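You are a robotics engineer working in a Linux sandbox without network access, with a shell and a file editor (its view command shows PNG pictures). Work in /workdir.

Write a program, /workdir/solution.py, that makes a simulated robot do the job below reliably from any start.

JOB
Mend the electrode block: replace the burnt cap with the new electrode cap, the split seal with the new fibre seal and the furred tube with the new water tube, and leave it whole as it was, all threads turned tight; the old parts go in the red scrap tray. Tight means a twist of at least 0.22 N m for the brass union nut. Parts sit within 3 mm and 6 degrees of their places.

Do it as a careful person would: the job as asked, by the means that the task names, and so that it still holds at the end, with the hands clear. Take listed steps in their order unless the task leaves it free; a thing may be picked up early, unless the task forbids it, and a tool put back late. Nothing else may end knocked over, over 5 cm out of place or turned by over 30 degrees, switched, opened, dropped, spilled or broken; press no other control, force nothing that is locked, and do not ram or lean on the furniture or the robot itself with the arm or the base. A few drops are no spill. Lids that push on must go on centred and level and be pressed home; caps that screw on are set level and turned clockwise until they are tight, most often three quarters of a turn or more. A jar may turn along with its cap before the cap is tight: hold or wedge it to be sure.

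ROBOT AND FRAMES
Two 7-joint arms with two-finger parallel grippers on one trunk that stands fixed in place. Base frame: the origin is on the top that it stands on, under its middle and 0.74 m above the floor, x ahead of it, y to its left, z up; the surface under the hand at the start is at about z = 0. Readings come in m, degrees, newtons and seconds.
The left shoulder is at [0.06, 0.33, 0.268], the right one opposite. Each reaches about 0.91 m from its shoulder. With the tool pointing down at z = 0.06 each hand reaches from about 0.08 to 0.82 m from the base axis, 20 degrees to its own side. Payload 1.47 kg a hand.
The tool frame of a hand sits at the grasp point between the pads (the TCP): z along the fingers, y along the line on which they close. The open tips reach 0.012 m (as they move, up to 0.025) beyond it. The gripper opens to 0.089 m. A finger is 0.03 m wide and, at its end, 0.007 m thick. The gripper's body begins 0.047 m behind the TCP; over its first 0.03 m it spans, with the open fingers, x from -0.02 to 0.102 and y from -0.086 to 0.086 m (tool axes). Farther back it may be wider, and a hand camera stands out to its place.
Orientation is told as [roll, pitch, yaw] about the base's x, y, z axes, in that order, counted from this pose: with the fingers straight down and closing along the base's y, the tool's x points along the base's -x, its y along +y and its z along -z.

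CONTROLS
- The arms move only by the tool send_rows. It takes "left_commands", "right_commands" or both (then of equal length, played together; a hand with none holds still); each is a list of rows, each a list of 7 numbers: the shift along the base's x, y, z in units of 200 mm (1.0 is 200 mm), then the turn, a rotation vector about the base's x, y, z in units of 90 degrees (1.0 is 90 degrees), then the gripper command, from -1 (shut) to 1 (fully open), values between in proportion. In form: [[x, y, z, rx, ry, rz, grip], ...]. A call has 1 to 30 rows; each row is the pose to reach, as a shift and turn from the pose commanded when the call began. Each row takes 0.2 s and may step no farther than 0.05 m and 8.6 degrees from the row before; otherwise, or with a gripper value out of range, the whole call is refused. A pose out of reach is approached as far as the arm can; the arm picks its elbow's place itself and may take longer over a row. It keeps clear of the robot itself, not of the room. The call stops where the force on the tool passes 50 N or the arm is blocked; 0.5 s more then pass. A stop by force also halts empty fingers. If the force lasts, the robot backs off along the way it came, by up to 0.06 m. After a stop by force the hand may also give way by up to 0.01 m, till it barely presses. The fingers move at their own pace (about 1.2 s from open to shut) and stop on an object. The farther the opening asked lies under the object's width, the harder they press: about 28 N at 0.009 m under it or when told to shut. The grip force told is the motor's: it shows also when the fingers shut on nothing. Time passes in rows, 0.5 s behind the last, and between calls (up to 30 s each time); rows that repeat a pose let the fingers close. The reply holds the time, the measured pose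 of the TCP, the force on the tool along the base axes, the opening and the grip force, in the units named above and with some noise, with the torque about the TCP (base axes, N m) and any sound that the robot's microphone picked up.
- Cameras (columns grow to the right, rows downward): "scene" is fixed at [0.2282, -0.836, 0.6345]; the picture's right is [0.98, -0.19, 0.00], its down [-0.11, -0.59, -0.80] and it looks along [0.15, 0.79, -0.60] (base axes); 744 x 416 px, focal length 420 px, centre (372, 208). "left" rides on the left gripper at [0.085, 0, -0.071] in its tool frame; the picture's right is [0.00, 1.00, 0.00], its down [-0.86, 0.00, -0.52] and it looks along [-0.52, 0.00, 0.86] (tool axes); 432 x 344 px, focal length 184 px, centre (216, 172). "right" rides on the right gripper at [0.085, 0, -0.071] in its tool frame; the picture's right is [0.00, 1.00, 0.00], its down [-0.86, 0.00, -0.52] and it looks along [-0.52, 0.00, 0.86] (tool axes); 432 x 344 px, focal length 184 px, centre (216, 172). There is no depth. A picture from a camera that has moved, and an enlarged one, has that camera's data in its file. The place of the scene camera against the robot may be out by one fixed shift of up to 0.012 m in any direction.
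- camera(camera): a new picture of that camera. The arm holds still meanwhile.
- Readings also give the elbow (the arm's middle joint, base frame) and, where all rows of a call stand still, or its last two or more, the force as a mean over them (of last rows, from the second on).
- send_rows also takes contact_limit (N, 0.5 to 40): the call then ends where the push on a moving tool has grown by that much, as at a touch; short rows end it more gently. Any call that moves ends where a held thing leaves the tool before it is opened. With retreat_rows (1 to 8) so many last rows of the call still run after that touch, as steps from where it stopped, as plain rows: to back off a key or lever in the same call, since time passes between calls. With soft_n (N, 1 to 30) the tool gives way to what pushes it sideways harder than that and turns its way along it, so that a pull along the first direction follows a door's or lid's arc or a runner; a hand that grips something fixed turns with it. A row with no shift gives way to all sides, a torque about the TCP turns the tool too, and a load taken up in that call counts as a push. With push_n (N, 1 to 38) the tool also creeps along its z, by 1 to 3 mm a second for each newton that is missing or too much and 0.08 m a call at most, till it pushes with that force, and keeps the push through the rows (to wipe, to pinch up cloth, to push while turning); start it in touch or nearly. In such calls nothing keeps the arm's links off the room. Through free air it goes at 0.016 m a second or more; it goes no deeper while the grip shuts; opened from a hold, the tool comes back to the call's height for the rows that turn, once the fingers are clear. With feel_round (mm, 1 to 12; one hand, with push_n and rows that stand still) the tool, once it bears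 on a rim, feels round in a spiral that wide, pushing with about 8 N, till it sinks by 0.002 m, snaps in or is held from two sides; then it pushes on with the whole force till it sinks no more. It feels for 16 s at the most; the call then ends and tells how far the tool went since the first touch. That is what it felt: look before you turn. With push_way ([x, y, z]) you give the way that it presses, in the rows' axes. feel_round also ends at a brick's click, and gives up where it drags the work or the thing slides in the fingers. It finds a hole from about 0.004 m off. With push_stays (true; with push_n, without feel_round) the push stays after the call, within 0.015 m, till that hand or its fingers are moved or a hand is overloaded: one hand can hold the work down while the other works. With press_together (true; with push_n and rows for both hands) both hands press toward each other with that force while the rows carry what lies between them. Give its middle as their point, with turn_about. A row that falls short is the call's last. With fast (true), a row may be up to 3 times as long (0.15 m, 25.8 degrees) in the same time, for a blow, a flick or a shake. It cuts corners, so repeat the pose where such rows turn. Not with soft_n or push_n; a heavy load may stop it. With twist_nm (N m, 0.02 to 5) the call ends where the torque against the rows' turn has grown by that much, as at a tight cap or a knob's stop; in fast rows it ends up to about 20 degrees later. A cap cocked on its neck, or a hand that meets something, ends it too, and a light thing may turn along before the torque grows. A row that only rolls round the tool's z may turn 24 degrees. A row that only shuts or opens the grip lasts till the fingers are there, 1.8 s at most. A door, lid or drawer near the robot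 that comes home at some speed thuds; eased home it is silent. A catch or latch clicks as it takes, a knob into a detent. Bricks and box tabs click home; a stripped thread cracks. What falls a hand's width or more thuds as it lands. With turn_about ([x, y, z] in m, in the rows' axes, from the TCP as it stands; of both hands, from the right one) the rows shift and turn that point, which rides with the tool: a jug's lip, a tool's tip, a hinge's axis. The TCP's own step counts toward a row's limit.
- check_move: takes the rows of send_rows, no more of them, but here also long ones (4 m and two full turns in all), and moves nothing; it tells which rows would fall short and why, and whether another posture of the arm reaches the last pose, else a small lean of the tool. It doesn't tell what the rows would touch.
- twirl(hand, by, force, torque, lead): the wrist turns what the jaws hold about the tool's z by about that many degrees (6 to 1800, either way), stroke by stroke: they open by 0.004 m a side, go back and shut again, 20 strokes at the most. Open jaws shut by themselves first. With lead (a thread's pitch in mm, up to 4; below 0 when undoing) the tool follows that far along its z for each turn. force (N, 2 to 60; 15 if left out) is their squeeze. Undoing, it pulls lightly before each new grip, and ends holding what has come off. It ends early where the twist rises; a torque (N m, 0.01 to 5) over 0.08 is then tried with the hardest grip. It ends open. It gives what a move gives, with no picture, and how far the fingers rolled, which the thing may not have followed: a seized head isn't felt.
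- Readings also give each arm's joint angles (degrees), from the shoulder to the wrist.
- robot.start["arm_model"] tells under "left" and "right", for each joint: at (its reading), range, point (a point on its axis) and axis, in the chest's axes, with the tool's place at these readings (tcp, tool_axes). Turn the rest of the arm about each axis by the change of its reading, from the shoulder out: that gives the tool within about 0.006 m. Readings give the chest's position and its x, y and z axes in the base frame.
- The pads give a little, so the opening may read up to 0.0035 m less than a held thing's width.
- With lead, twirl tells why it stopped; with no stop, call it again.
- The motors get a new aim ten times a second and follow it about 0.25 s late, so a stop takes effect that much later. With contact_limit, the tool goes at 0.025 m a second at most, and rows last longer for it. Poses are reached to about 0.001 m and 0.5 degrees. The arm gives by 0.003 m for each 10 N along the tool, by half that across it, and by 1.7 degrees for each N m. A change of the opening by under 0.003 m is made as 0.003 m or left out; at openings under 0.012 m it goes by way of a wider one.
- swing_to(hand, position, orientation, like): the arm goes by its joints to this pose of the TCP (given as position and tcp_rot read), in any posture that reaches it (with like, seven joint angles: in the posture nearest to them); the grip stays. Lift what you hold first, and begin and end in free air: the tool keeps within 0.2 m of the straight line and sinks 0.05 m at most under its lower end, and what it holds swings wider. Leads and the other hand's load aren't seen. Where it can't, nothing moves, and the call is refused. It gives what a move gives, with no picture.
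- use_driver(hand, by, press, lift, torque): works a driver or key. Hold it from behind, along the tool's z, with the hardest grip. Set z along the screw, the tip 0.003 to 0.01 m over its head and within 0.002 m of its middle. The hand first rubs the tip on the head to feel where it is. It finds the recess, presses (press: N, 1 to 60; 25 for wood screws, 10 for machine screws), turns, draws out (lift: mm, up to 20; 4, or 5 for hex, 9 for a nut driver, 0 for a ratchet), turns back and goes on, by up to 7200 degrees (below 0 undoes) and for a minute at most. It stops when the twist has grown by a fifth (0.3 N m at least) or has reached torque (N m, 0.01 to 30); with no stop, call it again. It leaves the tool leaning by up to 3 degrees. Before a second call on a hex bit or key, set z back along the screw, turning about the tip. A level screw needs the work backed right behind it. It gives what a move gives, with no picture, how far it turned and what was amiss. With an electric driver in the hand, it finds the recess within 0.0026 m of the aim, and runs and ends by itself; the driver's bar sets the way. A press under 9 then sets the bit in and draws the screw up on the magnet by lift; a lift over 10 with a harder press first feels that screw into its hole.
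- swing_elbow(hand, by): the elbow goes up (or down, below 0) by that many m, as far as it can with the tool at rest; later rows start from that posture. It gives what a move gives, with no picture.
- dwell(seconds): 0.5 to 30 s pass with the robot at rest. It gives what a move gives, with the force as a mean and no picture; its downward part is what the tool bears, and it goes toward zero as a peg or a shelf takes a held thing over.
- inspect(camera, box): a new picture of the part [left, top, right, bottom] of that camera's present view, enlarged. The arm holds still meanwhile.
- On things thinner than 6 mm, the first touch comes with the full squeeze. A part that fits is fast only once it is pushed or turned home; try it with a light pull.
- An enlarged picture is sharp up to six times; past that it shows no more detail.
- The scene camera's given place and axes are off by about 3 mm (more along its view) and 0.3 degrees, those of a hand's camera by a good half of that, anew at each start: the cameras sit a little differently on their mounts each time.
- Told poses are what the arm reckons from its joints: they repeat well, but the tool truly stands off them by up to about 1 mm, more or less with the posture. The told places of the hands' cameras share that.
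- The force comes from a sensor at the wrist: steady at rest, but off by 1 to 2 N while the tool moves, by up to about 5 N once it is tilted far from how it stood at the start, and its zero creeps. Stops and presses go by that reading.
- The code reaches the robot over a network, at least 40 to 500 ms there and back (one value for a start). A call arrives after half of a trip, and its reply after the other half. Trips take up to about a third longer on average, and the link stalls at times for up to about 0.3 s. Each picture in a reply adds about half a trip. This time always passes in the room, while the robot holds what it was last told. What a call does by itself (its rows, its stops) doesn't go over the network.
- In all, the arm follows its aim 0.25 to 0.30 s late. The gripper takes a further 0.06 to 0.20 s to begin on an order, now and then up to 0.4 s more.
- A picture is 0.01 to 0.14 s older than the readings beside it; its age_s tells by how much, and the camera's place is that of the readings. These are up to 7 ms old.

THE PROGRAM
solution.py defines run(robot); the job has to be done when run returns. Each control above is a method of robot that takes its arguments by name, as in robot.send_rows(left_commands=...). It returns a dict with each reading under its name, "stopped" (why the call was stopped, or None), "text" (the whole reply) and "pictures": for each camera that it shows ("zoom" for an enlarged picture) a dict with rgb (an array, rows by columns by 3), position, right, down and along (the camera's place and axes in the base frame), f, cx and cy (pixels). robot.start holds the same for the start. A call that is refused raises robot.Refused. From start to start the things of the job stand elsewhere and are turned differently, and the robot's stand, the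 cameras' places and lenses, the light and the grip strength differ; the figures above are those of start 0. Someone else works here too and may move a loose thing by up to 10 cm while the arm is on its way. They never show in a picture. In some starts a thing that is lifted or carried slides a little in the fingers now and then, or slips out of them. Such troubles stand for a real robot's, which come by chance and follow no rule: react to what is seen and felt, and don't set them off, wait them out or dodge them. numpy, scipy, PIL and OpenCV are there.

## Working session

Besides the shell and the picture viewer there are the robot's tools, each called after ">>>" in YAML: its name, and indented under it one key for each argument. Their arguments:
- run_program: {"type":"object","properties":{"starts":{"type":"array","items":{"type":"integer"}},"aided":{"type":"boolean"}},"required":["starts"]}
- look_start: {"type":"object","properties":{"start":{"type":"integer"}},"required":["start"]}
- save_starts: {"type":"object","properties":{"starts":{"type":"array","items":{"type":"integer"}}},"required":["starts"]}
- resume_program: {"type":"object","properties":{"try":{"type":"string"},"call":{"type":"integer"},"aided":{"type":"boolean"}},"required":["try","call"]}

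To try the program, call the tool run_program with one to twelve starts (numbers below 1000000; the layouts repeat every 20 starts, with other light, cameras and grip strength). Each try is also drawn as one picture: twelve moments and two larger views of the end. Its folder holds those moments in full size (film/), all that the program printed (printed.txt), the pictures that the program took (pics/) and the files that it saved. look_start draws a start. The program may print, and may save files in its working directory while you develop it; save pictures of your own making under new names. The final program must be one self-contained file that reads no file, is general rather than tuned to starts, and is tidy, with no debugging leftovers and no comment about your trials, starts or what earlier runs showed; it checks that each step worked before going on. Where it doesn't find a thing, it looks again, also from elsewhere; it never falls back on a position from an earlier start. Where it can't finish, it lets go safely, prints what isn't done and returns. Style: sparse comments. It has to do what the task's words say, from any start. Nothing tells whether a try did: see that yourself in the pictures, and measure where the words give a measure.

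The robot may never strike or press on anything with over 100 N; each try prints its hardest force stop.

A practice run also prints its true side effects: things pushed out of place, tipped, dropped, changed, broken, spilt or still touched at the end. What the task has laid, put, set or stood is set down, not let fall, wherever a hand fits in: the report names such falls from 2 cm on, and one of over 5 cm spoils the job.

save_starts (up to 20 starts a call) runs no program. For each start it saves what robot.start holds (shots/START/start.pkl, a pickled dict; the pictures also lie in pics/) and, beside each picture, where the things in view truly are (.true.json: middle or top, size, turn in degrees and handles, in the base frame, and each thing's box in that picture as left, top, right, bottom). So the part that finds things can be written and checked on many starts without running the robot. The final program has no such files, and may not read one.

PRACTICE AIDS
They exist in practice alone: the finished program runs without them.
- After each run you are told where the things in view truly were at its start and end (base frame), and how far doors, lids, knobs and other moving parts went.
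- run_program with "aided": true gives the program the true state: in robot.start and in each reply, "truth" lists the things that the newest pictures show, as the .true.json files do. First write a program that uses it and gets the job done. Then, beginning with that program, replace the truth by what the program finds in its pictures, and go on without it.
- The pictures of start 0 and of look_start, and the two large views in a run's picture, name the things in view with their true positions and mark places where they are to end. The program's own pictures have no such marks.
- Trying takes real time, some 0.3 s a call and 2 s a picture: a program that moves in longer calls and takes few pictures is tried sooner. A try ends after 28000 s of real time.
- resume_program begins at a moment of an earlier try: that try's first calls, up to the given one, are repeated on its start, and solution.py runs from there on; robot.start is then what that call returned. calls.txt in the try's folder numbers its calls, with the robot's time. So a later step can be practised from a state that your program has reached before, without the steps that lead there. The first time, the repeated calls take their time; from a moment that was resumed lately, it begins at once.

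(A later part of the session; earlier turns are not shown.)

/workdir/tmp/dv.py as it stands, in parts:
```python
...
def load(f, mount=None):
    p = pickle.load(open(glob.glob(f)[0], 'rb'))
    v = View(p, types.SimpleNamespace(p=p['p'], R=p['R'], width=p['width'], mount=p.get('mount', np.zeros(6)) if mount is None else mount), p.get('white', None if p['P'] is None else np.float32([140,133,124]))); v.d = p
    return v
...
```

```bash
cd /workdir && cat src/p5_job.py; ls runs/069_start16 | head -80; grep -n "" runs/069_start16/printed.txt | cut -c1-220 | head -50
```

```text
STROKE = 300


class Job(Worker):
    def __init__(self, robot):
        super().__init__(robot)
        self.todo = ["burnt cap", "split seal", "furred tube"]
        self.lost, self.unfinished = [], None

    def scrap(self):
        """Sets the held part down on the floor of the tray, which may have been moved with what lies in it."""
        arm, bench, part = self.arm, self.bench, self.arm.held
        for _ in range(3):
            self.overlook(bench.tray.middle)
            bench.move_tray(self.seek(find_tray, "scrap tray", [arm.look()], [arm]))
            spot = bench.tray_spot(arm)
            self.lower(spot)
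            before = spot + 0.024 * np.array([heading(bearing(arm.R[:, 0]) + a) for a in range(-50, 51, 5)])
            red = arm.look().share(SHADED_RED, before)
            log('red', red, spot * 1000)  # dev
            if red > 0.5 and self.underside()[2] < TRAY_FLOOR + 0.01:
                self.let_go(spot)
                return bench.loose.add(part)
            part.follow(arm)
            bench.loose.add(copy(part))
        raise Trouble("the hand did not come down in the scrap tray")

    def discard(self, name, kind, colour, seat):
        """Takes a worn part to the tray. If it is lost on the way, the mending goes on without it."""
        part = Part(name, kind, colour, [seat], worn=True)
        try:
            self.transfer(part, self.right, self.scrap)
        except Trouble:
            if self.arm.held or part.places:
                raise
            self.lost.append(name)

    def seated(self, part, seat, slack):
        return self.confirm(part, seat) is not None and apart(part.origin, seat) < slack

    def fit_cap(self, seat):
        arm, cap = self.arm, self.arm.held
        arm.sounds.clear()
        self.insert(seat, CAP.entry, 0.004)
        top = seat + UP * (CAP.shape.high + tip_reach(0))
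        arm.travel(top + UP * 0.012, attitude(angles(arm.R)[0]))
        arm.jaws(0)
        for force in (22, 30):
            arm.press(force, 16, soft_n=2)
            log('press', arm.force, (arm.p - top) * 1000)  # dev
            arm.move(arm.p + UP * 0.02)
            if any("snap" in sound for sound in arm.sounds):
                break
        else:
            raise Trouble("the cap did not snap on")
        if not self.seated(cap, seat, 0.002):
            raise Trouble("the cap is not on its shank")

    def change_cap(self):
        bench = self.bench
        index = int(np.argmax([sum(view.share(BURNT, CAP.shape.body(socket + UP * CAP.seat, UP)) for view in self.views.values())
                               for socket in bench.sockets]))
        self.use(self.right)
        self.persist(lambda: self.calibrate(index))
        self.discard("burnt cap", CAP, BURNT, bench.sockets[index] + UP * CAP.seat)
        self.use(self.left)
        self.persist(lambda: self.calibrate(index + 1 if index < 3 else 2))
        self.persist(lambda: self.measure_socket(index))
        self.transfer(Part("new cap", CAP, COPPER), self.left, lambda: self.fit_cap(bench.sockets[index] + UP * CAP.seat))
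        self.todo.remove("burnt cap")

    def grip(self, part, R):
        socket = min(self.bench.sockets, key=lambda socket: apart(socket, part.origin))
        if part.kind is NUT and apart(socket, part.origin) < 0.006 and part.origin[2] < 0.08:
            return self.unscrew(part, socket)
        super().grip(part, R)

    def wind(self, wrist):
        """Turns the open hand to the start of its strokes. With the elbow up at their middle, it stays clear."""
        self.arm.roll_to(0, opening=0.048)
        self.arm.straighten(0.05)
        self.arm.roll_to(wrist)

    def unscrew(self, nut, socket):
        arm, depth = self.arm, NUT.grip + tip_reach(NUT.width)
        p = at_height(socket, NUT.seat + depth)
        arm.move(at_height(p, 0.12))
        self.wind(-STROKE / 2)
        if arm.move(p, step=0.005, contact_limit=6):
            raise Trouble("the fingers met something at the nut")
        for stroke in range(8):
            arm.settle(at_height(p, arm.p[2]), attitude(angles(arm.R)[0]), within=0.0012 if stroke else 0.0005)
            arm.roll(STROKE, rise=THREAD_PITCH * STROKE / 360, opening=0)
            log('undo', stroke, arm.force, arm.torque, arm.width, arm.joints)  # dev
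            here = arm.p
            if stroke >= 3 and not arm.feel(UP * 0.007, 4, step=0.002):
                arm.held, arm.grasp = nut, (UP * depth, -UP)
                nut.places = [socket + UP * (NUT.seat + THREAD_LENGTH)]
                return
            if stroke >= 3:
                arm.move(here)
            arm.roll_to(-STROKE / 2, opening=0.048)
        raise Trouble("the nut did not come off")

    def tighten(self, socket):
        arm = self.arm
        p = at_height(socket, NUT.seat + NUT.grip + tip_reach(NUT.width))
        self.wind(STROKE / 2)
        rest = np.mean([arm.idle_twist() for _ in range(5)])
        for stroke in range(8):
            arm.settle(p, attitude(angles(arm.R)[0]), within=0.0008)
            arm.jaws(0.0335)
            stopped = arm.roll(-STROKE, rise=-THREAD_PITCH * STROKE / 360, twist_nm=0.08)
            log('screw', stroke, stopped, arm.joints[6], arm.force, arm.torque, arm.width, arm.squeeze)  # dev
            if stopped:
                arm.jaws(0)
                twists = [0.0] * 3
                while len(twists) < 25 and arm.joints[6] > -168 and np.mean(twists[-3:]) < 0.34:
                    arm.roll(-2)
                    twists.append(arm.torque[2] - rest)
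                    if len(twists) > 8 and max(twists[-3:]) < 0.07:
                        break
                log('twists', np.array(twists))  # dev
                if np.convolve(twists, np.ones(3) / 3).max() > 0.29:
                    return arm.jaws(0.048)
            arm.roll_to(STROKE / 2, opening=0.048)
        raise Trouble("the nut did not get tight")

    def fit_nut(self, socket):
        nut, seat = self.arm.held, socket + UP * NUT.seat
        self.insert(seat + UP * THREAD_LENGTH, NUT.entry)
        nut.places.append(seat)
        self.tighten(socket)
        if not self.seated(nut, seat, 0.002):
            raise Trouble("the nut is not down on its seat")

    def find_rack(self, near):
        """The floor of an empty big hole in the parts board, in which a shank can wait."""
        hole = min(self.bench.holes, key=lambda hole: apart(hole, near))
        self.peer(hole + UP * 0.02)
        fit = locate(HOLE, [self.picture(HOLE, hole, UP, 0.012)], hole, UP)
        if fit.quality < 0.3:
            raise Trouble("the parts board could not be measured")
        self.bench.shift_board(at_height(fit.origin - hole, 0))
        return at_height(fit.origin, HOLE_FLOOR)

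    def shelve(self, rack):
        """Stands the held shank in the rack, or on the table if it does not go in."""
        try:
            self.insert(rack, 0.017, 0.005)
        except Trouble:
            if not self.arm.held:
                raise
            self.set_aside()

    def service(self, index):
        """Opens a socket, renews what is worn in it and closes it again."""
        arm, bench = self.use(self.left), self.bench
        socket = bench.sockets[index]
        rack = self.persist(lambda: self.find_rack(socket))
        self.persist(lambda: self.measure_socket(index))
        nut = Part("nut", NUT, BRASS, [socket + UP * NUT.seat])
        shank = Part("shank", SHANK, COPPER, [socket + UP * SHANK.seat])
        seal = Part("seal", SEAL, BLUE, [socket + UP * SEAL.seat])
        tube = Part("tube", TUBE, STEEL, [socket + UP * TUBE.seat])
        self.unfinished = index
        self.transfer(nut, arm, self.set_aside)
        bench.open = index
        self.transfer(shank, arm, lambda: self.shelve(rack))
        bench.loose.add(shank)
        self.use(self.right)
        self.arm.opening = 0.046
        self.persist(lambda: self.peer(seal.places[0]))
        view = self.arm.look(socket + UP * 0.07, 0.03)
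        for part, name, colour, spares in ((seal, "split seal", BROWN, []),
                                           (tube, "furred tube", OLIVE, [at_height(h, HOLE_FLOOR) for h in bench.small_holes])):
            seat = socket + UP * part.kind.seat
            body = part.shape.body(seat, UP)
            body = body[body[:, 2] > SEAL.seat + 0.008 * (part is tube)]
            log('worn?', name, view.share(colour, body), view.share(part.colour, body))  # dev
            if name in self.todo and view.share(colour, body) > view.share(part.colour, body):
                self.discard(name, part.kind, colour, seat)
                part.places = spares
                self.transfer(part, arm, lambda: self.insert(seat, part.kind.entry, 0.004))
                self.todo.remove(name)
        self.use(arm)
        for part in (tube, seal):
            seat = socket + UP * part.kind.seat
            for _ in range(3):
                if self.seated(part, seat, 0.0014 if part is seal else 0.003):
                    break
                self.transfer(part, arm, lambda: self.insert(seat, part.kind.entry, 0.004))
        self.transfer(shank, arm, lambda: self.insert(socket + UP * SHANK.seat, SHANK.entry))
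        bench.open = None
        self.transfer(nut, arm, lambda: self.fit_nut(socket))
        self.unfinished = None

    def check_caps(self):
        """Puts back a cap that has come off on the way."""
        for index, socket in enumerate(self.bench.sockets):
            cap = Part("cap", CAP, COPPER)
            arm = self.use(self.left if self.left.radius(socket) < FAR else self.right)
            if self.persist(lambda: self.seated(cap, socket + UP * CAP.seat, 0.005)):
                continue
            self.persist(lambda: self.measure_socket(index))
            if not self.persist(lambda: self.seated(cap, socket + UP * CAP.seat, 0.005)):
                cap.origin = socket + UP * CAP.seat
                self.transfer(cap, arm, lambda: self.fit_cap(socket + UP * CAP.seat))

    def mend(self):
        self.survey()
        self.change_cap()
        for index in (1, 2, 3, 0):
            if self.todo:
                self.service(index)
        if self.todo:
            raise Trouble("no worn part was found")
        self.check_caps()

    def withdraw(self):
        """Sets down what is still held, lets go and takes the hand clear."""
        arm = self.arm
        if arm.held:
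            with suppress(Trouble):
                self.set_aside()
        if arm.held:
            arm.held = None
            with suppress(Trouble):
                arm.feel(-UP * arm.p[2], 3, step=0.005)
        with suppress(Trouble):
            arm.jaws(min(arm.width + 0.01, FULL_OPENING))
            self.park()

    def report(self):
        for name in self.todo:
            print(f"Not done: the {name} is not replaced.")
        for name in self.lost:
            print(f"Not done: the {name} is not set down in the scrap tray.")
        if self.unfinished is not None:
            print(f"Not done: socket {self.unfinished + 1} is not closed and tight.")


def run(robot):
    job = Job(robot)
    try:
        job.mend()
        print("The block is mended.")
    except Trouble as trouble:
        print(f"Stopped: {trouble}.")
    finally:
        job.withdraw()
        job.report()
000_view_from.pkl
001_view_from.pkl
002_view_from.pkl
003_view_from.pkl
004_view_from.pkl
005_view_from.pkl
006_both_sides.pkl
007_both_sides.pkl
008_both_sides.pkl
009_both_sides.pkl
010_confirm.pkl
011_catch.pkl
012_examine.pkl
013_both_sides.pkl
014_both_sides.pkl
015_leads.pkl
016_both_sides.pkl
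017_both_sides.pkl
018_view_from.pkl
019_both_sides.pkl
020_both_sides.pkl
021_confirm.pkl
022_both_sides.pkl
023_both_sides.pkl
024_confirm.pkl
025_both_sides.pkl
026_both_sides.pkl
027_confirm.pkl
028_both_sides.pkl
029_both_sides.pkl
030_confirm.pkl
031_both_sides.pkl
032_both_sides.pkl
033_confirm.pkl
034_both_sides.pkl
035_both_sides.pkl
036_confirm.pkl
037_both_sides.pkl
038_both_sides.pkl
039_confirm.pkl
040_both_sides.pkl
041_both_sides.pkl
042_confirm.pkl
043_both_sides.pkl
044_both_sides.pkl
045_confirm.pkl
046_both_sides.pkl
047_both_sides.pkl
048_both_sides.pkl
049_both_sides.pkl
050_both_sides.pkl
051_both_sides.pkl
052_both_sides.pkl
053_both_sides.pkl
054_both_sides.pkl
055_both_sides.pkl
056_confirm.pkl
057_catch.pkl
058_confirm.pkl
059_regard.pkl
060_confirm.pkl
061_find_rack.pkl
062_both_sides.pkl
063_both_sides.pkl
064_confirm.pkl
065_confirm.pkl
066_regard.pkl
067_service.pkl
068_confirm.pkl
069_catch.pkl
070_both_sides.pkl
071_both_sides.pkl
072_leads.pkl
073_both_sides.pkl
074_both_sides.pkl
075_both_sides.pkl
076_both_sides.pkl
077_examine.pkl
078_both_sides.pkl
079_both_sides.pkl
1:[71s c37 p10] SLIP burnt cap [ 329.23 -406.69  183.2 ] 0.0 22.2
2:Trying again: own drop of the burnt cap.
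3:[119s c62 p21] NOTE take burnt cap [ 487. -415.    9.] [-0.98 -0.13 -0.15] [9. 0. 0.]
4:Trying again: the fingers met something at the burnt cap.
5:[143s c71 p24] NOTE take burnt cap [ 487. -415.    8.] [-0.98 -0.13 -0.12] [9. 0. 0.]
6:[166s c79 p24] NOTE rake burnt cap [ 487.14 -415.14    8.36] [ 0.57 -0.82  0.  ] [  3.65 -20.68   0.  ] 0.006 [ 487.9 -421.8   19.6] [0.6 1.2 3. ] False
7:[173s c83 p24] NOTE rake burnt cap [ 487.14 -415.14    8.36] [ 0.57 -0.82  0.  ] [  3.65 -20.68   0.  ] 0.011999999999999999 [ 488.6 -427.2   19.3] [-0.5  1.2  2.5] False
8:[184s c87 p24] NOTE rake burnt cap [ 487.14 -415.14    8.36] [ 0.57 -0.82  0.  ] [  3.65 -20.68   0.  ] 0.023829472999434952 [ 491.  -439.2   20.1] [-0.4  0.8  2.7] False
9:Trying again: the fingers met something at the burnt cap.
10:[198s c94 p27] NOTE take burnt cap [ 487. -430.    9.] [-0.99 -0.08 -0.13] [7. 0. 0.]
11:[221s c102 p27] NOTE rake burnt cap [ 487.45 -429.7     9.29] [ 0.5  -0.87  0.  ] [  1.83 -20.92   0.  ] 0.006 [ 487.6 -435.7   19.9] [-0.2  1.4  3.3] False
12:[229s c106 p27] NOTE rake burnt cap [ 487.45 -429.7     9.29] [ 0.5  -0.87  0.  ] [  1.83 -20.92   0.  ] 0.011999999999999999 [ 488.2 -442.2   20.1] [0.3 0.  2.6] False
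13:[239s c110 p27] NOTE rake burnt cap [ 487.45 -429.7     9.29] [ 0.5  -0.87  0.  ] [  1.83 -20.92   0.  ] 0.02382199429403223 [ 488.8 -453.3   19.5] [0.1 0.6 2.8] False
14:Trying again: the fingers met something at the burnt cap.
15:[254s c117 p30] NOTE take burnt cap [ 487. -444.    9.] [-0.98 -0.11 -0.15] [25.  0.  0.]
16:[276s c125 p30] NOTE rake burnt cap [ 486.6  -443.63    9.05] [ 0.5  -0.87  0.  ] [  3.65 -20.68   0.  ] 0.006 [ 487.7 -448.7   19.8] [0.2 1.4 2.6] False
17:[284s c129 p30] NOTE rake burnt cap [ 486.6  -443.63    9.05] [ 0.5  -0.87  0.  ] [  3.65 -20.68   0.  ] 0.011999999999999999 [ 488.5 -455.2   19.4] [-0.6  1.5  3.4] False
18:[294s c133 p30] NOTE rake burnt cap [ 486.6  -443.63    9.05] [ 0.5  -0.87  0.  ] [  3.65 -20.68   0.  ] 0.023707020142867966 [ 489.6 -466.9   19.4] [-0.8  1.4  3.1] False
19:Trying again: the fingers met something at the burnt cap.
20:[308s c140 p33] NOTE take burnt cap [ 487. -458.    9.] [-0.98 -0.15 -0.13] [28.  0.  0.]
21:[331s c148 p33] NOTE rake burnt cap [ 486.72 -458.26    8.97] [ 0.42 -0.91  0.  ] [  3.65 -20.68   0.  ] 0.006 [ 487.6 -463.5   19.7] [0.5 1.1 2.6] False
22:[338s c152 p33] NOTE rake burnt cap [ 486.72 -458.26    8.97] [ 0.42 -0.91  0.  ] [  3.65 -20.68   0.  ] 0.011999999999999999 [ 488.3 -469.    19.8] [0.2 0.8 2.9] False
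23:[348s c156 p33] NOTE rake burnt cap [ 486.72 -458.26    8.97] [ 0.42 -0.91  0.  ] [  3.65 -20.68   0.  ] 0.023829867039528458 [ 490.5 -481.9   19.2] [-0.3  0.9  2.7] False
24:Trying again: the fingers met something at the burnt cap.
25:[363s c163 p36] NOTE take burnt cap [ 486. -473.    9.] [-0.97 -0.19 -0.11] [1. 0. 0.]
26:[386s c171 p36] NOTE rake burnt cap [ 485.97 -473.12    9.05] [ 0.34 -0.94  0.  ] [  3.65 -20.68   0.  ] 0.006 [ 487.3 -478.    19.4] [0.  1.3 2.3] False
27:[393s c175 p36] NOTE rake burnt cap [ 485.97 -473.12    9.05] [ 0.34 -0.94  0.  ] [  3.65 -20.68   0.  ] 0.011999999999999999 [ 488.4 -485.7   19.3] [ 0.6 -0.7  2.4] False
28:[403s c179 p36] NOTE rake burnt cap [ 485.97 -473.12    9.05] [ 0.34 -0.94  0.  ] [  3.65 -20.68   0.  ] 0.023857073315000466 [ 489.7 -496.3   19.5] [-0.4  1.6  3.3] False
29:Trying again: the fingers met something at the burnt cap.
30:[417s c186 p39] NOTE take burnt cap [ 487. -487.    9.] [-0.96 -0.22 -0.16] [40.  0.  0.]
31:[439s c194 p39] NOTE rake burnt cap [ 486.82 -486.77    8.85] [ 0.34 -0.94  0.  ] [  5.44 -20.28   0.  ] 0.006 [ 489.2 -491.4   19.6] [-0.1  1.7  4.9] False
32:[447s c198 p39] NOTE rake burnt cap [ 486.82 -486.77    8.85] [ 0.34 -0.94  0.  ] [  5.44 -20.28   0.  ] 0.011999999999999999 [ 489.7 -498.3   19.5] [-1.4  0.5  2.9] False
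33:[457s c202 p39] NOTE rake burnt cap [ 486.82 -486.77    8.85] [ 0.34 -0.94  0.  ] [  5.44 -20.28   0.  ] 0.023704719052184183 [ 493.  -509.7   19.2] [-1.   0.6  3. ] False
34:Trying again: the fingers met something at the burnt cap.
35:[471s c209 p42] NOTE take burnt cap [ 488. -503.    9.] [-0.96 -0.26 -0.1 ] [38.  0.  0.]
36:[493s c217 p42] NOTE rake burnt cap [ 487.97 -502.5     8.69] [ 0.34 -0.94  0.  ] [  5.44 -20.28   0.  ] 0.006 [ 489.4 -507.9   19.4] [0.4 1.1 2.7] False
37:[500s c221 p42] NOTE rake burnt cap [ 487.97 -502.5     8.69] [ 0.34 -0.94  0.  ] [  5.44 -20.28   0.  ] 0.011999999999999999 [ 490.6 -513.8   19.4] [-0.5  1.   3.2] False
38:[511s c225 p42] NOTE rake burnt cap [ 487.97 -502.5     8.69] [ 0.34 -0.94  0.  ] [  5.44 -20.28   0.  ] 0.023888046575239203 [ 493.8 -525.2   19.5] [-0.3  1.7  3.3] False
39:Trying again: the fingers met something at the burnt cap.
40:[525s c232 p45] NOTE take burnt cap [ 488. -517.    9.] [-0.94 -0.31 -0.11] [-4.  0.  0.]
41:[548s c240 p45] NOTE rake burnt cap [ 487.7  -517.03    8.73] [ 0.34 -0.94  0.  ] [  7.18 -19.73   0.  ] 0.006 [ 491.2 -522.1   19.7] [0.6 1.1 3.5] False
42:[556s c244 p45] NOTE rake burnt cap [ 487.7  -517.03    8.73] [ 0.34 -0.94  0.  ] [  7.18 -19.73   0.  ] 0.011999999999999999 [ 492.3 -528.2   19.7] [0.8 0.  2.1] False
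43:[566s c248 p45] NOTE rake burnt cap [ 487.7  -517.03    8.73] [ 0.34 -0.94  0.  ] [  7.18 -19.73   0.  ] 0.02385195357291266 [ 495.8 -539.7   19.5] [0.  0.7 2.9] False
44:[628s c284 p56] SLIP new cap [490.14 -63.47  86.54] 0.0 22.5
45:Trying again: own drop of the new cap.
46:[776s c359 p68] SLIP split seal [ 352.99 -374.18  178.48] 0.0 23.2
47:Trying again: own drop of the split seal.
48:[888s c417 p85] SLIP seal [378.91 -65.03 153.92] 0.0 21.3
49:Trying again: own drop of the seal.
50:[983s c470 p98] SLIP nut [ 282.37 -167.39   85.95] 0.0 23.0
```

```bash
cd /workdir && sed -n 55,72p runs/069_start16/moves.txt | cut -c1-260; cat tmp/show.py; python3 tmp/show.py tmp/a.png 3 520 runs/069_start16/018_view_from.pkl runs/069_start16/019_both_sides.pkl runs/069_start16/020_both_sides.pkl runs/069_start16/021_confirm.pkl runs/069_start16/024_confirm.pkl runs/069_start16/045_confirm.pkl
```

```text
80 167.3 r send<follow<follow<move (3, ([ 0.,  0., 10.])) {} -> [ 486.7 -422.1   52.8] [ -0.2  -0.2 -56.7] F [-0.1  0.  -0.1] w 0.0 22.9 j [  -1   12  -11  136    4   33 -138] 
81 168.4 r send<follow<follow<move (2, ([-0.59,  6.24, -1.79])) {'contact_limit': 6} -> [ 486.5 -415.6   51.3] [ -0.3  -0.1 -56.6] F [-0.2 -0.1 -0.1] w 0.0 22.5 j [   0   12  -11  136    4   33 -137] 
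82 170.4 r send<follow<follow<move (6, ([  0.,   0., -10.])) {'contact_limit': 2.5} -> [ 487.  -415.7   44.4] [ -0.2  -0.2 -56.7] F [-0.2 -0.2  0.9] w 0.0 22.5 j [   0   13  -10  136    4   32 -137] stopped in row 6 (right hand): the force on the tool changed 
83 173.4 r send<follow<follow<move (12, ([  2.08, -11.82,   0.  ])) {'push_n': 3, 'push_way': [0, 0, -1], 'contact_limit': 7} -> [ 488.6 -427.2   43.7] [ -0.2  -0.1 -56.7] F [-0.5  1.2  2.5] w 0.0 23.2 j [  -2   13  -11  135    4   32 -139] 
84 174.7 r send<follow<follow<move (3, ([ 0.,  0., 10.])) {} -> [ 488.1 -427.6   51.8] [ -0.3  -0.1 -56.7] F [-0.3  0.1 -0.2] w 0.0 22.8 j [  -2   12  -11  135    4   33 -139] 
85 176.0 r send<follow<follow<move (3, ([-1.99, 11.74, -0.79])) {'contact_limit': 6} -> [ 486.6 -416.1   52.2] [ -0.3  -0.1 -56.7] F [-0.4 -0.3  0.2] w 0.0 22.9 j [  -1   12  -10  136    3   33 -137] 
86 178.3 r send<follow<follow<move (6, ([  0.,   0., -10.])) {'contact_limit': 2.5} -> [ 487.3 -416.    44. ] [ -0.2  -0.2 -56.7] F [ 0.2 -0.4  1.1] w 0.0 22.7 j [  -1   13  -10  136    4   32 -137] stopped in row 6 (right hand): the force on the tool changed 
87 183.8 r send<follow<follow<move (24, ([  4.14, -23.47,   0.  ])) {'push_n': 3, 'push_way': [0, 0, -1], 'contact_limit': 7} -> [ 491.  -439.2   44.5] [ -0.2  -0.1 -56.7] F [-0.4  0.8  2.7] w 0.0 22.8 j [  -3   14  -11  134    4   32 -141] 
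88 185.1 r send<follow<follow<move (3, ([ 0.,  0., 10.])) {} -> [ 490.9 -439.5   53.5] [ -0.2  -0.2 -56.7] F [-0.3  0.3 -0.1] w 0.0 22.9 j [  -3   13  -11  134    4   34 -140] 
89 188.2 r send<follow<follow<travel (12, ([ -3.76,  24.36, 124.5 ])) {} -> [ 487.1 -414.4  178. ] [   0.1    0.  -101.1] F [-0.4  0.5 -0.2] w 0.0598 0.1 j [ -2  -3  -9 129  -1  54 -90] 
91 190.6 r send<roll<both_sides<examine (8, ([-0.,  0.,  0.])) {} -> [ 487.1 -414.7  177.9] [-0.1  0.3 78.6] F [-0.2  0.   0. ] w 0.0598 0.1 j [ -7  -3  -4 129  -1  54  91] 
93 198.4 r send<follow<follow<travel (13, ([  0.01, -15.12, -83.62])) {} -> [ 487.  -430.1   94. ] [-0.1 -0.1  7. ] F [-0.1  0.1  0. ] w 0.036 0.0 j [-10   6  -3 134   0  40 160] 
95 200.3 r send<follow<follow<move (5, ([  0.45,   0.4 , -24.6 ])) {'contact_limit': 6} -> [ 487.8 -429.2   69.7] [-0.1 -0.1  7. ] F [-0.4  0.   0.2] w 0.036 0.0 j [-10   9  -3 135   1  36 159] 
96 202.7 r send<follow<follow<move (9, ([ -0.35,  -0.5 , -42.01])) {'contact_limit': 6} -> [ 488.1 -430.1   42.4] [-0.1  0.   6.6] F [-0.3  0.4  1. ] w 0.036 0.0 j [-10  13  -4 135   1  31 159] stopped in row 8 (right hand): the force on the tool changed by as
97 203.9 r send<follow<follow<move (3, ([-0.65,  0.4 , 51.89])) {} -> [ 486.6 -429.2   94.1] [0.1 0.2 7.1] F [-0.4 -0.4  0. ] w 0.036 0.1 j [ -9   6  -4 134   1  40 159] 
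98 210.8 r send<follow<follow<travel (30, ([-0.17, -0.8 , 83.9 ])) {} -> [ 486.4 -430.5  177.8] [   0.2   -0.2 -145.9] F [-0.1  0.   0. ] w 0.0 22.4 j [ -5  -3  -8 129  -1  54 -47] 
99 214.3 r send<follow<follow<travel (14, ([ -0.04,   0.17, -72.16])) {} -> [ 486.5 -430.4  105.9] [ -0.1   0.  -58.2] F [-0.2  0.   0. ] w 0.0 22.6 j [  -3    5  -10  134    1   42 -136] 
100 217.1 r send<follow<follow<move (11, ([ -0.14,   0.07, -53.86])) {'contact_limit': 6} -> [ 486.3 -430.2   51.7] [ -0.1   0.  -58.2] F [-0.3 -0.3  0. ] w 0.0 22.0 j [  -4   12   -9  135    3   33 -137] 
import sys,pickle,cv2,numpy as np
out,cols,w=sys.argv[1],int(sys.argv[2]),int(sys.argv[3])
ims=[]
for f in sys.argv[4:]:
    i=pickle.load(open(f,'rb'))['rgb'][...,::-1].copy(); i=cv2.resize(i,(w,int(w*344/432)),interpolation=cv2.INTER_AREA)
    cv2.putText(i,f.split('/')[-1][:-4],(3,12),0,0.4,(0,255,0),1); ims.append(i)
while len(ims)%cols: ims.append(np.zeros_like(ims[0]))
cv2.imwrite(out,np.vstack([np.hstack(ims[k:k+cols]) for k in range(0,len(ims),cols)]))
```

View /workdir/tmp/a.png

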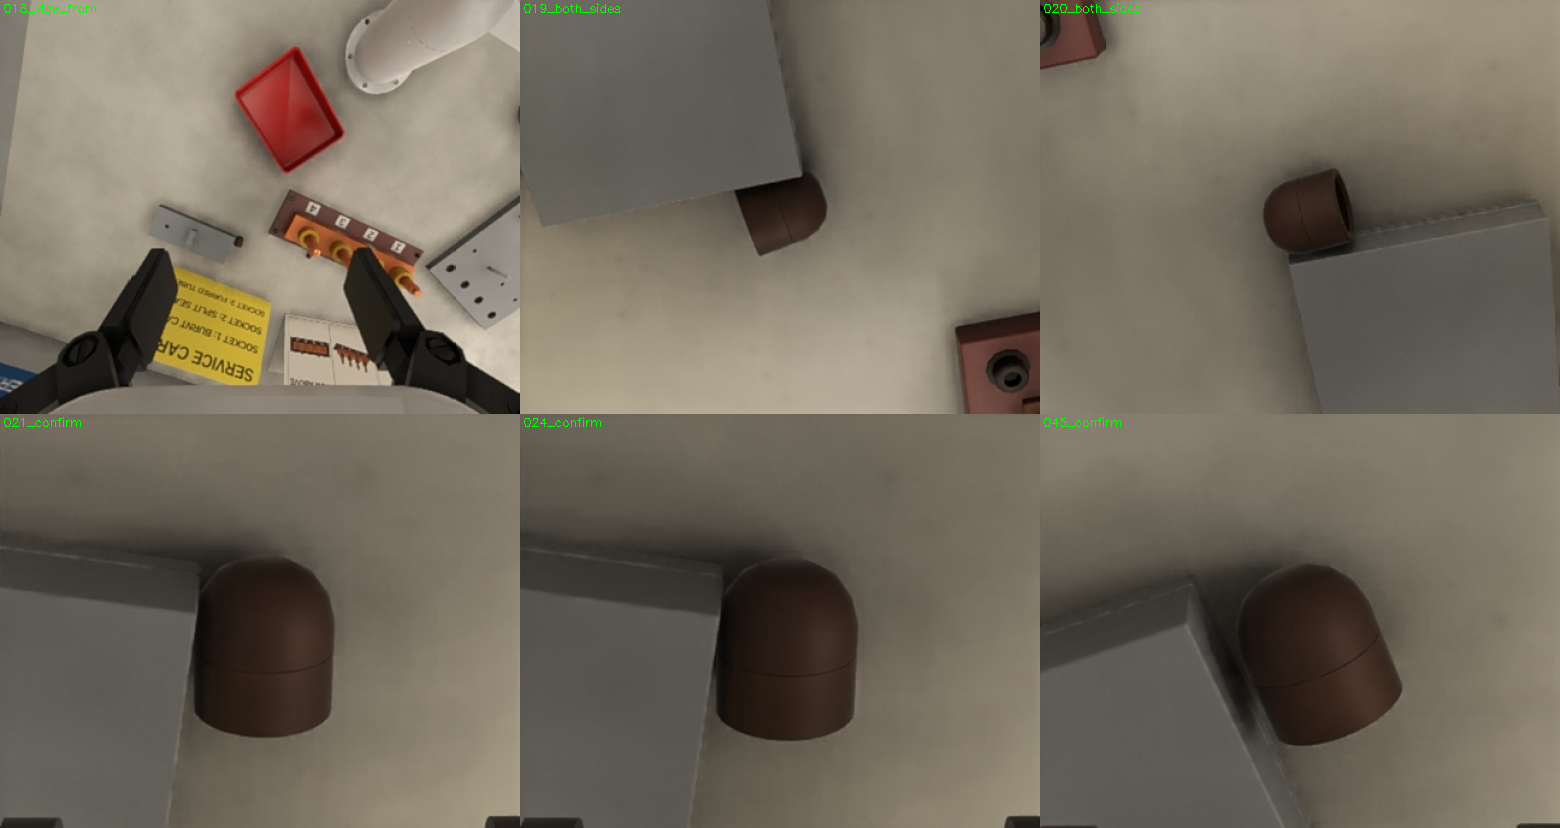

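```bash
cd /workdir && cat src/p1_arm.py
```

```text
"""Mends the electrode block: renews the burnt cap, the split seal and the furred tube, and scraps the old ones."""
from collections import namedtuple
from contextlib import suppress
from copy import copy
from itertools import chain, combinations, product

import cv2
import numpy as np
from scipy import ndimage
from scipy.spatial.transform import Rotation

UP = np.array([0.0, 0.0, 1.0])
DOWN = np.diag([-1.0, 1.0, -1.0])
STILL = np.zeros(3), np.zeros(3)
FULL_OPENING = 0.0888
CAMERA_CORNER = np.array([0.102, 0.0, -0.047])
NEAR, FAR = 0.225, 0.675

Blob = namedtuple("Blob", "middle length width heading")
Fit = namedtuple("Fit", "origin axis quality")


class Trouble(Exception):
    """A step did not work."""


class Unreachable(Trouble):
    """The arm cannot get to a pose."""


class Missing(Trouble):
    """A part is nowhere to be seen."""


class Slipped(Trouble):
    """The fingers have lost their hold on the part."""


def unit(v):
    return v / np.linalg.norm(v, axis=-1, keepdims=True)


def wrap(degrees):
    return (degrees + 180) % 360 - 180


def heading(degrees):
    return np.array([np.cos(np.radians(degrees)), np.sin(np.radians(degrees)), 0.0])


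def bearing(v):
    return np.degrees(np.arctan2(v[1], v[0]))


def at_height(p, z):
    return np.array([p[0], p[1], z])


def apart(a, b):
    return np.linalg.norm(np.asarray(a)[..., :2] - np.asarray(b)[..., :2], axis=-1)


def turned(vector):
    return Rotation.from_rotvec(vector).as_matrix()


def aligning(a, b):
    """The least turn that takes one direction into another."""
    normal = np.cross(a, b)
    return turned(normal * np.arctan2(np.linalg.norm(normal), a @ b) / max(np.linalg.norm(normal), 1e-9))


def attitude(yaw, pitch=0.0, roll=0.0):
    return Rotation.from_euler("xyz", [roll, pitch, yaw], degrees=True).as_matrix() @ DOWN


def angles(R):
    """Yaw, pitch and roll of a tool attitude."""
    return Rotation.from_matrix(R @ DOWN.T).as_euler("xyz", degrees=True)[::-1]


def tip_reach(opening):
    """How far the fingertips stand beyond the TCP."""
    return np.interp(opening, [0, 0.008, 0.02, 0.03, 0.038, 0.046, 0.06, 0.075, FULL_OPENING],
                     [0.0244, 0.0252, 0.0254, 0.0252, 0.0244, 0.0235, 0.021, 0.0174, 0.0127])


class Arm:
    def __init__(self, robot, side):
        self.robot, self.side = robot, side
        self.sign = 1 if side == "left" else -1
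        self.model = {k: np.array(v, float) for k, v in robot.start["arm_model"][side].items()}
        self.chest = np.array(robot.start["chest position"])
        self.shoulder = self.model["point"][0] + self.chest
        self.opening = FULL_OPENING
        self.held, self.grasp = None, None
        self.mount, self.sounds = np.zeros(6), []
        self.read(robot.start)
        self.first_view = View(robot.start["pictures"][side], self)

    def read(self, reply):
        def value(name):
            return np.array(reply[f"{self.side}_{name}"], float)
        self.p, self.R = value("position"), attitude(*value("tcp_rot")[::-1])
        self.force, self.torque = value("wrist_force"), value("wrist_torque")
        self.width, self.squeeze = float(value("gripper_width")), float(value("grip_force"))
        self.joints, self.elbow = value("joint angles"), value("elbow")
        self.stop = reply["stopped"] or ""
        self.sounds += [line for line in reply["text"].splitlines() if line.startswith("heard")]

    def call(self, control, **arguments):
        try:
            self.read(getattr(self.robot, control)(**arguments))
        except self.robot.Refused as refusal:
            raise Unreachable(f"the {self.side} arm refused a move ({refusal})") from None
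        if self.held and ("left the tool" in self.stop or not self.grips(self.held)):
            part, self.held = self.held, None
            raise Slipped(f"the {part.name} slipped")

    def grips(self, part):
        return self.squeeze > 2 and -0.005 < self.width - part.width < 0.002

    def azimuth(self, p):
        return bearing(p - self.shoulder)

    def radius(self, p):
        return apart(p, self.shoulder)

    def reaches(self, p):
        """Whether the hand gets there without meeting the other arm's base."""
        return (self.radius(p) < FAR + 0.06) & (apart(p, self.shoulder * [1, -1, 1]) > 0.27)

    def wrist(self, p, yaw):
        """The last joint's angle for this yaw, with the elbow up; its range ends at 175 degrees."""
        return wrap(180 + self.sign * (yaw - self.azimuth(p)))

    def wound(self):
        """The present wrist angle, which can pass 180 degrees when the elbow gives way."""
        return self.joints[6] + wrap(self.wrist(self.p, angles(self.R)[0]) - self.joints[6])

    def yaw(self, p, wrist):
        return self.azimuth(p) + self.sign * (wrist - 180)

    def straighten(self, within=0.1):
        """Raises an elbow that has wandered to one side, where it would meet the trunk."""
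        if abs((self.elbow - self.shoulder) @ heading(self.azimuth(self.p) + 90)) > within:
            self.call("swing_elbow", hand=self.side, by=0.2)

    def forward(self, joints):
        R, shift, axes, points = np.eye(3), np.zeros(3), [], []
        for axis, point, angle in zip(self.model["axis"], self.model["point"], np.radians(joints - self.model["at"])):
            axes.append(R @ axis)
            points.append(R @ point + shift)
            step = turned(unit(axis) * angle)
            shift, R = shift + R @ (point - step @ point), R @ step
        p = R @ self.model["tcp"] + shift
        jacobian = np.vstack([np.cross(axes, p - np.array(points)).T, np.transpose(axes)])
        return p + self.chest, R @ self.model["tool_axes"].T, jacobian, points + self.chest

    def posture(self, p, R):
        """Joint angles with the elbow up, or None where these do not reach the pose."""
        joints = np.array([-self.sign * self.azimuth(p), 0, 0, 120, 0, 60, self.wrist(p, angles(R)[0])])
        free = [0, 1, 3, 4, 5, 6]
        for _ in range(60):
            here, axes, J, _ = self.forward(joints)
            error = np.r_[p - here, Rotation.from_matrix(R @ axes.T).as_rotvec()]
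            if np.linalg.norm(error) < 2e-4:
                joints[6] = wrap(joints[6])
                low, high = self.model["range"].T
                return joints if np.all((joints > low + 1) & (joints < high - 1)) else None
            J = J[:, free]
            joints[free] += np.clip(np.degrees(J.T @ np.linalg.solve(J @ J.T + 1e-4 * np.eye(6), error)), -15, 15)
        return None

    def limbs(self, p, R):
        """Balls round the wrist and the forearm, or None where the pose strains the arm."""
        joints = self.posture(p, R)
        if joints is None or abs(joints[4]) > 90 or joints[5] < 30 or abs(joints[6]) > 165:
            return None
        elbow, wrist = self.forward(joints)[3][3:5]
        if self.radius(wrist) < 0.16 or not self.reaches(wrist):
            return None
        return [np.r_[wrist + (elbow - wrist) * t, 0.065] for t in (0, 0.2, 0.4)]

    def swing(self, p, R):
        """Goes by the joints to a pose high over the bench, in stages if it is far round, and ends with the elbow up."""
        if self.p[2] < 0.2:
            self.move(at_height(self.aloft(self.p), 0.22))
        poses = self.arc((self.p, self.R), (p, R))
        stages = int(abs(self.azimuth(p) - self.azimuth(self.p)) / 100) + 1
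        for stage in range(1, stages + 1):
            p, R = poses[len(poses) * stage // stages - 1]
            like = self.posture(p, R)
            options = {} if like is None else {"like": like.tolist()}
            self.call("swing_to", hand=self.side, position=p.tolist(), orientation=angles(R)[::-1].tolist(), **options)

    def send(self, steps, **options):
        """Plays (shift in m, turn in degrees) steps, each counted from the present pose."""
        grip = float(np.clip(2 * self.opening / FULL_OPENING - 1, -1, 1))
        rows = [[*map(float, np.divide(shift, 0.2)), *map(float, np.divide(turn, 90)), grip] for shift, turn in steps]
        self.call("send_rows", **{f"{self.side}_commands": rows}, **options)
        return bool(self.stop)

    def follow(self, poses, **options):
        """Runs through the poses and tells whether something stopped the arm."""
        for first in range(0, len(poses), 30):
            steps = [(p - self.p, Rotation.from_matrix(R @ self.R.T).as_rotvec(degrees=True))
                     for p, R in poses[first:first + 30]]
            if self.send(steps, **options):
                return True
        return False

    def line(self, start, end, step):
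        (p0, R0), (p1, R1) = start, end
        turn = Rotation.from_matrix(R1 @ R0.T).as_rotvec()
        count = int(max(1, np.ceil(np.linalg.norm(p1 - p0) / step), np.ceil(np.degrees(np.linalg.norm(turn)) / 8)))
        return [(p0 + (p1 - p0) * t, turned(turn * t) @ R0) for t in np.arange(1, count + 1) / count]

    def move(self, p, R=None, step=0.03, **options):
        return self.follow(self.line((self.p, self.R), (p, self.R if R is None else R), step), **options)

    def arc(self, start, end):
        """Poses round the shoulder that keep the last joint within its range."""
        def polar(p, R):
            yaw, pitch, roll = angles(R)
            return np.array([self.azimuth(p), self.radius(p), p[2], self.wrist(p, yaw), pitch, roll])

        def pose(v):
            p = at_height(self.shoulder + v[1] * heading(v[0]), v[2])
            return p, attitude(self.yaw(p, v[3]), v[4], v[5])
        a, b = polar(*start), polar(*end)
        a[3] = self.wound() + wrap(a[3] - self.wound())
        d = b - a
        length = np.linalg.norm([np.radians(d[0]) * max(a[1], b[1]), d[1], d[2]])
        turn = np.linalg.norm([d[0] + self.sign * d[3], d[4], d[5]])
        count = int(max(1, np.ceil(length / 0.04), np.ceil(turn / 8)))
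        return [pose(a + d * t) for t in np.arange(1, count + 1) / count]

    def lean(self, p):
        """The tilt that lets the tool reach a point close to its own base or far from it."""
        degrees = np.interp(self.radius(p), [0.09, NEAR, FAR, 0.82], [30, 0, 0, -30])
        return turned(heading(self.azimuth(p) + 90) * np.radians(degrees))

    def aloft(self, p):
        """The point over p from which the hand and its load pass above everything."""
        hang = max(self.rest()[0][2] if self.held else 0.0, -self.R[2] @ CAMERA_CORNER, 0.026)
        radius = np.clip(self.radius(p), NEAR - 0.025, FAR + 0.01)
        return at_height(self.shoulder + radius * heading(self.azimuth(p)), max(p[2], 0.152 + hang))

    def rest(self):
        """In the tool's frame: the point under the held part as it is to be set down, and the way that is then up.

        Where the camera would meet the table first, the part is left tilted a little and rights itself.
        """
        (origin, axis), shape = self.grasp, self.held.shape
        up = axis if axis[2] < -0.5 else -axis if axis[2] > 0.9 else unit(axis * axis[2] - UP)
        while True:
            foot = origin + axis * shape.high / 2 - up * shape.depth(aligning(up, UP) @ axis)
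            if (CAMERA_CORNER - foot) @ up > 0.006:
                return foot, up
            up = unit(up - 0.03 * UP)

    def travel(self, p, R):
        """Goes to the pose over the top of everything."""
        here, rise, over = (self.p, self.R), (self.aloft(self.p), self.R), (self.aloft(p), R)
        if apart(p, self.p) < 0.02 and self.askew(R) < 17:
            stopped = self.move(p, R, 0.025)
        elif self.joints[5] < 0 or not self.held and self.p[2] > 0.25 and abs(self.azimuth(p) - self.azimuth(self.p)) > 45:
            stopped = self.swing_down(p, R)
        else:
            self.straighten()
            stopped = self.follow(self.line(here, rise, 0.025) + self.arc(rise, over) + self.line(over, (p, R), 0.03))
        if not stopped and not self.at(p, R) and np.linalg.norm(self.p - p) < 0.015:
            stopped = self.move(p, R)
        if not stopped and not self.at(p, R):
            log('NOTE', 'short', self.p * 1000, p * 1000, self.joints)  # dev
            stopped = self.swing_down(p, R)
        if stopped or not self.at(p, R):
            raise Unreachable(f"the {self.side} arm did not get to {np.round(p, 3)}")
        self.straighten()

    def swing_down(self, p, R):
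        over = self.aloft(p)
        self.swing(over + UP * max(0.23 - over[2], 0.04 if self.held else 0), R)
        return self.follow(self.line((self.p, self.R), (over, R), 0.03) + self.line((over, R), (p, R), 0.03))

    def at(self, p, R):
        return np.linalg.norm(self.p - p) < 0.006 and self.askew(R) < 3

    def askew(self, R):
        return np.degrees(Rotation.from_matrix(R @ self.R.T).magnitude())

    def settle(self, target, R, point=(0, 0, 0), within=0.0005):
        """Brings a point of the tool exactly to the target."""
        for _ in range(4):
            aim = R if self.askew(R) > 0.7 else self.R
            if aim is self.R and np.abs(target - self.p - aim @ point).max() < within:
                return
            self.move(target - aim @ point, aim)

    def feel(self, shift, limit=3.0, step=0.003):
        """Moves until something is touched and tells whether it was."""
        return self.move(self.p + shift, step=step, contact_limit=limit)

    def press(self, force, rows=8, **options):
        self.send([STILL] * rows, push_n=force, push_way=[0, 0, -1], **options)

    def roll(self, degrees, rise=0.0, opening=None, **options):
        """Turns the tool about its own axis, counter-clockwise seen from above, once the jaws are set."""
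        count, back = int(abs(degrees) / 23) + 1, -self.R[:, 2]
        steps = [(back * rise * t, back * degrees * t) for t in np.arange(1, count + 1) / count]
        if opening is not None:
            self.opening, steps = opening, [STILL] + steps
        return self.send(steps, **options)

    def roll_to(self, wrist, **options):
        return self.roll(self.sign * (wrist - self.wound()), **options)

    def idle_twist(self):
        self.call("dwell", seconds=0.5)
        return self.torque[2]

    def jaws(self, opening):
        self.opening = opening
        self.send([STILL])

    def look(self, point=None, radius=0.03):
        """A wide picture, or an enlarged one of what lies within the radius of a point."""
        if point is None:
            return View(self.robot.camera(camera=self.side)["pictures"][self.side], self, self.first_view.white)
        view = self.first_view
        p, R, _ = view.hand
        point = p + R @ self.R.T @ (point - self.p)
        size = np.array(view.rgb.shape[1::-1])
        half = size * np.clip(view.f * radius / ((point - view.eye) @ view.axes[2]) / size[1], 1 / 12, 1 / 2)
        middle = np.clip(view.project(point), half, size - half)
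        box = np.round(np.r_[middle - half, middle + half]).astype(int).tolist()
        return View(self.robot.inspect(camera=self.side, box=box)["pictures"]["zoom"], self, view.white)
```

```bash
cd /workdir && python3 - <<'E'
import json,glob
for n in range(20):
    seen={}
    for f in glob.glob(f'shots/{n}/**/*.true.json',recursive=True):
        d=json.load(open(f))
        items=d if isinstance(d,list) else d.get('things',d)
        for t in items:
            seen[t['name']]=t
    if n==0: print(list(seen))
    for k,t in seen.items():
        if 'worn' in k: print(n,k,{a:b for a,b in t.items() if a not in('name','box')})
E
cat src/dev_hook.py; cat tmp/e10.py; cat tmp/rs.py; cat tmp/e11.py
```

```text
['electrode shank', 'fibre seal', 'water tube', 'brass union nut', 'electrode cap', 'burnt cap', 'scrap tray']


import pickle, sys
np.set_printoptions(precision=2, suppress=True, linewidth=200)
DEV = dict(n=0, truth=None, clock=0, calls=0)
_look, _read = Arm.look, Arm.read
def look(self, point=None, radius=0.03):
    v = _look(self, point, radius)
    name = sys._getframe(1).f_code.co_name
    if name.startswith('<') or name == 'picture': name = sys._getframe(2).f_code.co_name
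    r = DEV['reply']; pic = r['pictures']['zoom' if point is not None else self.side]
    pickle.dump(dict(pic, name=name, side=self.side, p=self.p, R=self.R, width=self.width, truth=r.get('truth'), P=point, joints=self.joints,
                     mount=self.mount, white=v.white, held=self.held and self.held.name, grasp=self.grasp, call=DEV['calls']), open(f"{DEV['n']:03d}_{name}.pkl", 'wb'))
    DEV['n'] += 1; DEV['truth'] = r.get('truth')
    return v
Arm.look = look
def log(*a):
    line = ' '.join(map(str, (f"[{DEV['clock']:.0f}s c{DEV['calls']} p{DEV['n'] - 1}]", *a)))
    open('log.txt', 'a').write(line + '\n')
    if str(a[0]) in ('SLIP', 'NOTE') or DEV.get('loud'): print(line[:260])
class Spy:
    def __init__(self, robot): self.r, self.start, self.Refused = robot, robot.start, robot.Refused
    def __getattr__(self, name):
        def call(**k):
            DEV['calls'] += 1
            r = DEV['reply'] = getattr(self.r, name)(**k)
            if name == "check_move": return r
            DEV['clock'] = r.get('clock', DEV['clock'])
            extra = [l[:200] for l in r['text'].split('\n') if l.startswith('heard') or 'short' in l or 'left the tool' in l or 'blocked' in l]
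            if extra: log(name, extra)
            side = k.get('hand') or k.get('camera') or ('left' if 'left_commands' in k else 'right')
            rows = k.get(side + '_commands')
            g = lambda n: np.array(r[f'{side}_{n}'], float)
            if name not in ('camera', 'inspect'): open('moves.txt', 'a').write(' '.join(map(str, (DEV['calls'], f"{DEV['clock']:.1f}", side[0], sys._getframe(2).f_code.co_name + '<' + sys._getframe(3).f_code.co_name + '<' + sys._getframe(4).f_code.co_name + '<' + sys._getframe(5).f_code.co_name,
                (len(rows), np.array(rows[-1][:3]) * 200) if rows else name, {a: b for a, b in k.items() if 'commands' not in a and a not in ('like', 'position', 'orientation', 'hand')}, '->', g('position') * 1000, g('tcp_rot'), 'F', g('wrist_force'), 'w', g('gripper_width'), g('grip_force'), 'j', g('joint angles').round().astype(int), (r['stopped'] or '')[:90]))).replace('array', '') + '\n')
            return r
        return call
_run = run
def run(robot):
    if 'arm_model' not in robot.start: robot.start['arm_model'] = pickle.load(open('/workdir/shots/0/start.pkl', 'rb'))['arm_model']
    DEV['start'] = robot.start
    pickle.dump(dict(robot.start), open('start.pickle', 'wb'))
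    _run(Spy(robot))
_survey = Worker.survey
def survey(self):
    _survey(self); b = self.bench
    pickle.dump((b.sockets, b.holes, b.small_holes, tuple(b.tray), None, None), open('bench.pkl', 'wb'))
Worker.survey = survey

# own drops: opens the fingers at a random row of some carries
_follow = Arm.follow
DROPS = dict(rng=None, seen=set(), count=0)
def follow(self, poses, **options):
    part = self.held
    if DROPS['rng'] is None: DROPS['rng'] = np.random.default_rng(int(self.first_view.rgb.sum()) + SEED)
    rng, job = DROPS['rng'], DROPS['job']
    key = part and (part.name, job.unfinished, DROPS['leg'])
    if part and len(poses) > 7 and not options and key not in DROPS['seen']:
        DROPS['seen'].add(key)
        if rng.random() < CHANCE.get(part.name, 0.5):
            k = int(rng.integers(2, len(poses) - 1))
            _follow(self, poses[:k - 1])
            self.held, self.opening = None, part.width + 0.012
            _follow(self, poses[k - 1:k + 1])
            self.jaws(0)
            raise Slipped(f"own drop of the {part.name}")
    return _follow(self, poses, **options)
Arm.follow = follow
_transfer = Worker.transfer
def transfer(self, part, arm, deliver):
    DROPS['leg'] = DROPS.get('leg', 0) + 1
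    _transfer(self, part, arm, deliver)
Worker.transfer = transfer
_init = Job.__init__
def init(self, robot): DROPS['job'] = self; _init(self, robot)
Job.__init__ = init
_grip = Worker.grip
def grip(self, part, R):
    if part.axis[2] < 0.8: log('NOTE', 'take', part.name, (part.middle() * 1000).round(), part.axis, angles(R).round())
    _grip(self, part, R)
Worker.grip = grip
CHANCE = {'nut': 0.3, 'shank': 0.3, 'tube': 0.7, 'seal': 0.7, 'new cap': 0.7}
SEED = 5

# resume helper: rebuilds the job's memory from an earlier try's folder
import glob, pickle, types
def restore(robot, folder, call):
    n = int(folder.split('start')[1]); f = f'/workdir/runs/{folder}/start.pickle'
    job = Job(types.SimpleNamespace(start=pickle.load(open(f if glob.glob(f) else f'/workdir/shots/{n % 20}/start.pkl', 'rb'))))
    for arm in job.arms: arm.robot = robot; arm.read(robot.start)
    s, h, sh, tray, _, _ = pickle.load(open(f'/workdir/runs/{folder}/bench.pkl', 'rb'))
    job.bench = Bench(s, h, sh, Blob(*tray))
    pics = [pickle.load(open(f, 'rb')) for f in sorted(glob.glob(f'/workdir/runs/{folder}/[0-9]*.pkl'))]
    pics = [p for p in pics if p['call'] <= call]
    for arm in job.arms:
        mine = [p for p in pics if p['side'] == arm.side]
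        arm.first_view.white = mine[0]['white']; arm.mount = mine[-1]['mount']; arm.opening = 0 if arm.squeeze > 15 else arm.width
    for key, p in zip(product(job.arms, LOOKOUTS[:3]), pics):
        job.views[key] = View(p, types.SimpleNamespace(p=p['p'], R=p['R'], width=p['width'], mount=p['mount']), p['white'])
    return job
def placed(job, name, kind, colour, origin, axis=UP):
    part = Part(name, kind, colour, [np.array(origin)]); part.origin, part.axis = np.array(origin), np.array(axis); job.bench.loose.add(part); return part

def run(robot):
    t = robot.start['clock']
    n, call, index, socket, nut, shank, lost = {
        1128: (5, 515, 2, [.4003, -.035], [.2823, -.0369], [.4124, .2612], [.4126, .2607, .151]),
        917: (15, 404, 2, [.4005, -.235], [.2823, -.1677], [.381, .0395], [.3876, -.1187, .152]),
        476: (18, 234, 1, [.399, -.0152], [.2824, .0123], [.5257, .2127], [.4236, .013, .152]),
        724: (2, 390, 2, [.3997, -.0338], [.2815, -.0354], [.4904, .2445], [.4002, -.0352, .152])}[min((1128, 917, 476, 724), key=lambda k: abs(k - t))]
    job = restore(robot, f'060_start{n}', call); b = job.bench; job.arm = job.right if n == 2 else job.left
    b.sockets[:] = np.r_[socket, 0] + np.outer(index - np.arange(4), [0, .07, 0]); b.open = index
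    placed(job, 'nut', NUT, BRASS, [*nut, 0]); rack = np.array([*shank, .006])
    if n in (15, 2): placed(job, 'shank', SHANK, COPPER, rack)
    part = Part('shank', SHANK, COPPER) if n in (5, 18) else Part('tube', TUBE, STEEL) if n == 15 else Part('furred tube', TUBE, OLIVE, worn=True)
    part.origin = np.array(lost)
    if n == 15: part.origin = np.array([.377, -.025, .152])
    if n == 5: part.origin = np.array([.358, .204, .152])
    deliver = job.scrap if n == 2 else (lambda: job.insert(b.sockets[2] + UP * TUBE.seat, TUBE.entry, .004)) if n == 15 else (lambda: job.shelve(rack))
    with suppress(Trouble): job.transfer(part, job.arm, deliver); print('delivered')
    job.withdraw()
_grip = Worker.grip
def grip(self, part, R):
    log('NOTE', 'take', part.name, (part.middle() * 1000).round(), part.axis, angles(R).round(), [(v * 1000).round(1) for v in map(np.array, self.bench.foothold(part, R))])
    _grip(self, part, R)
Worker.grip = grip
```

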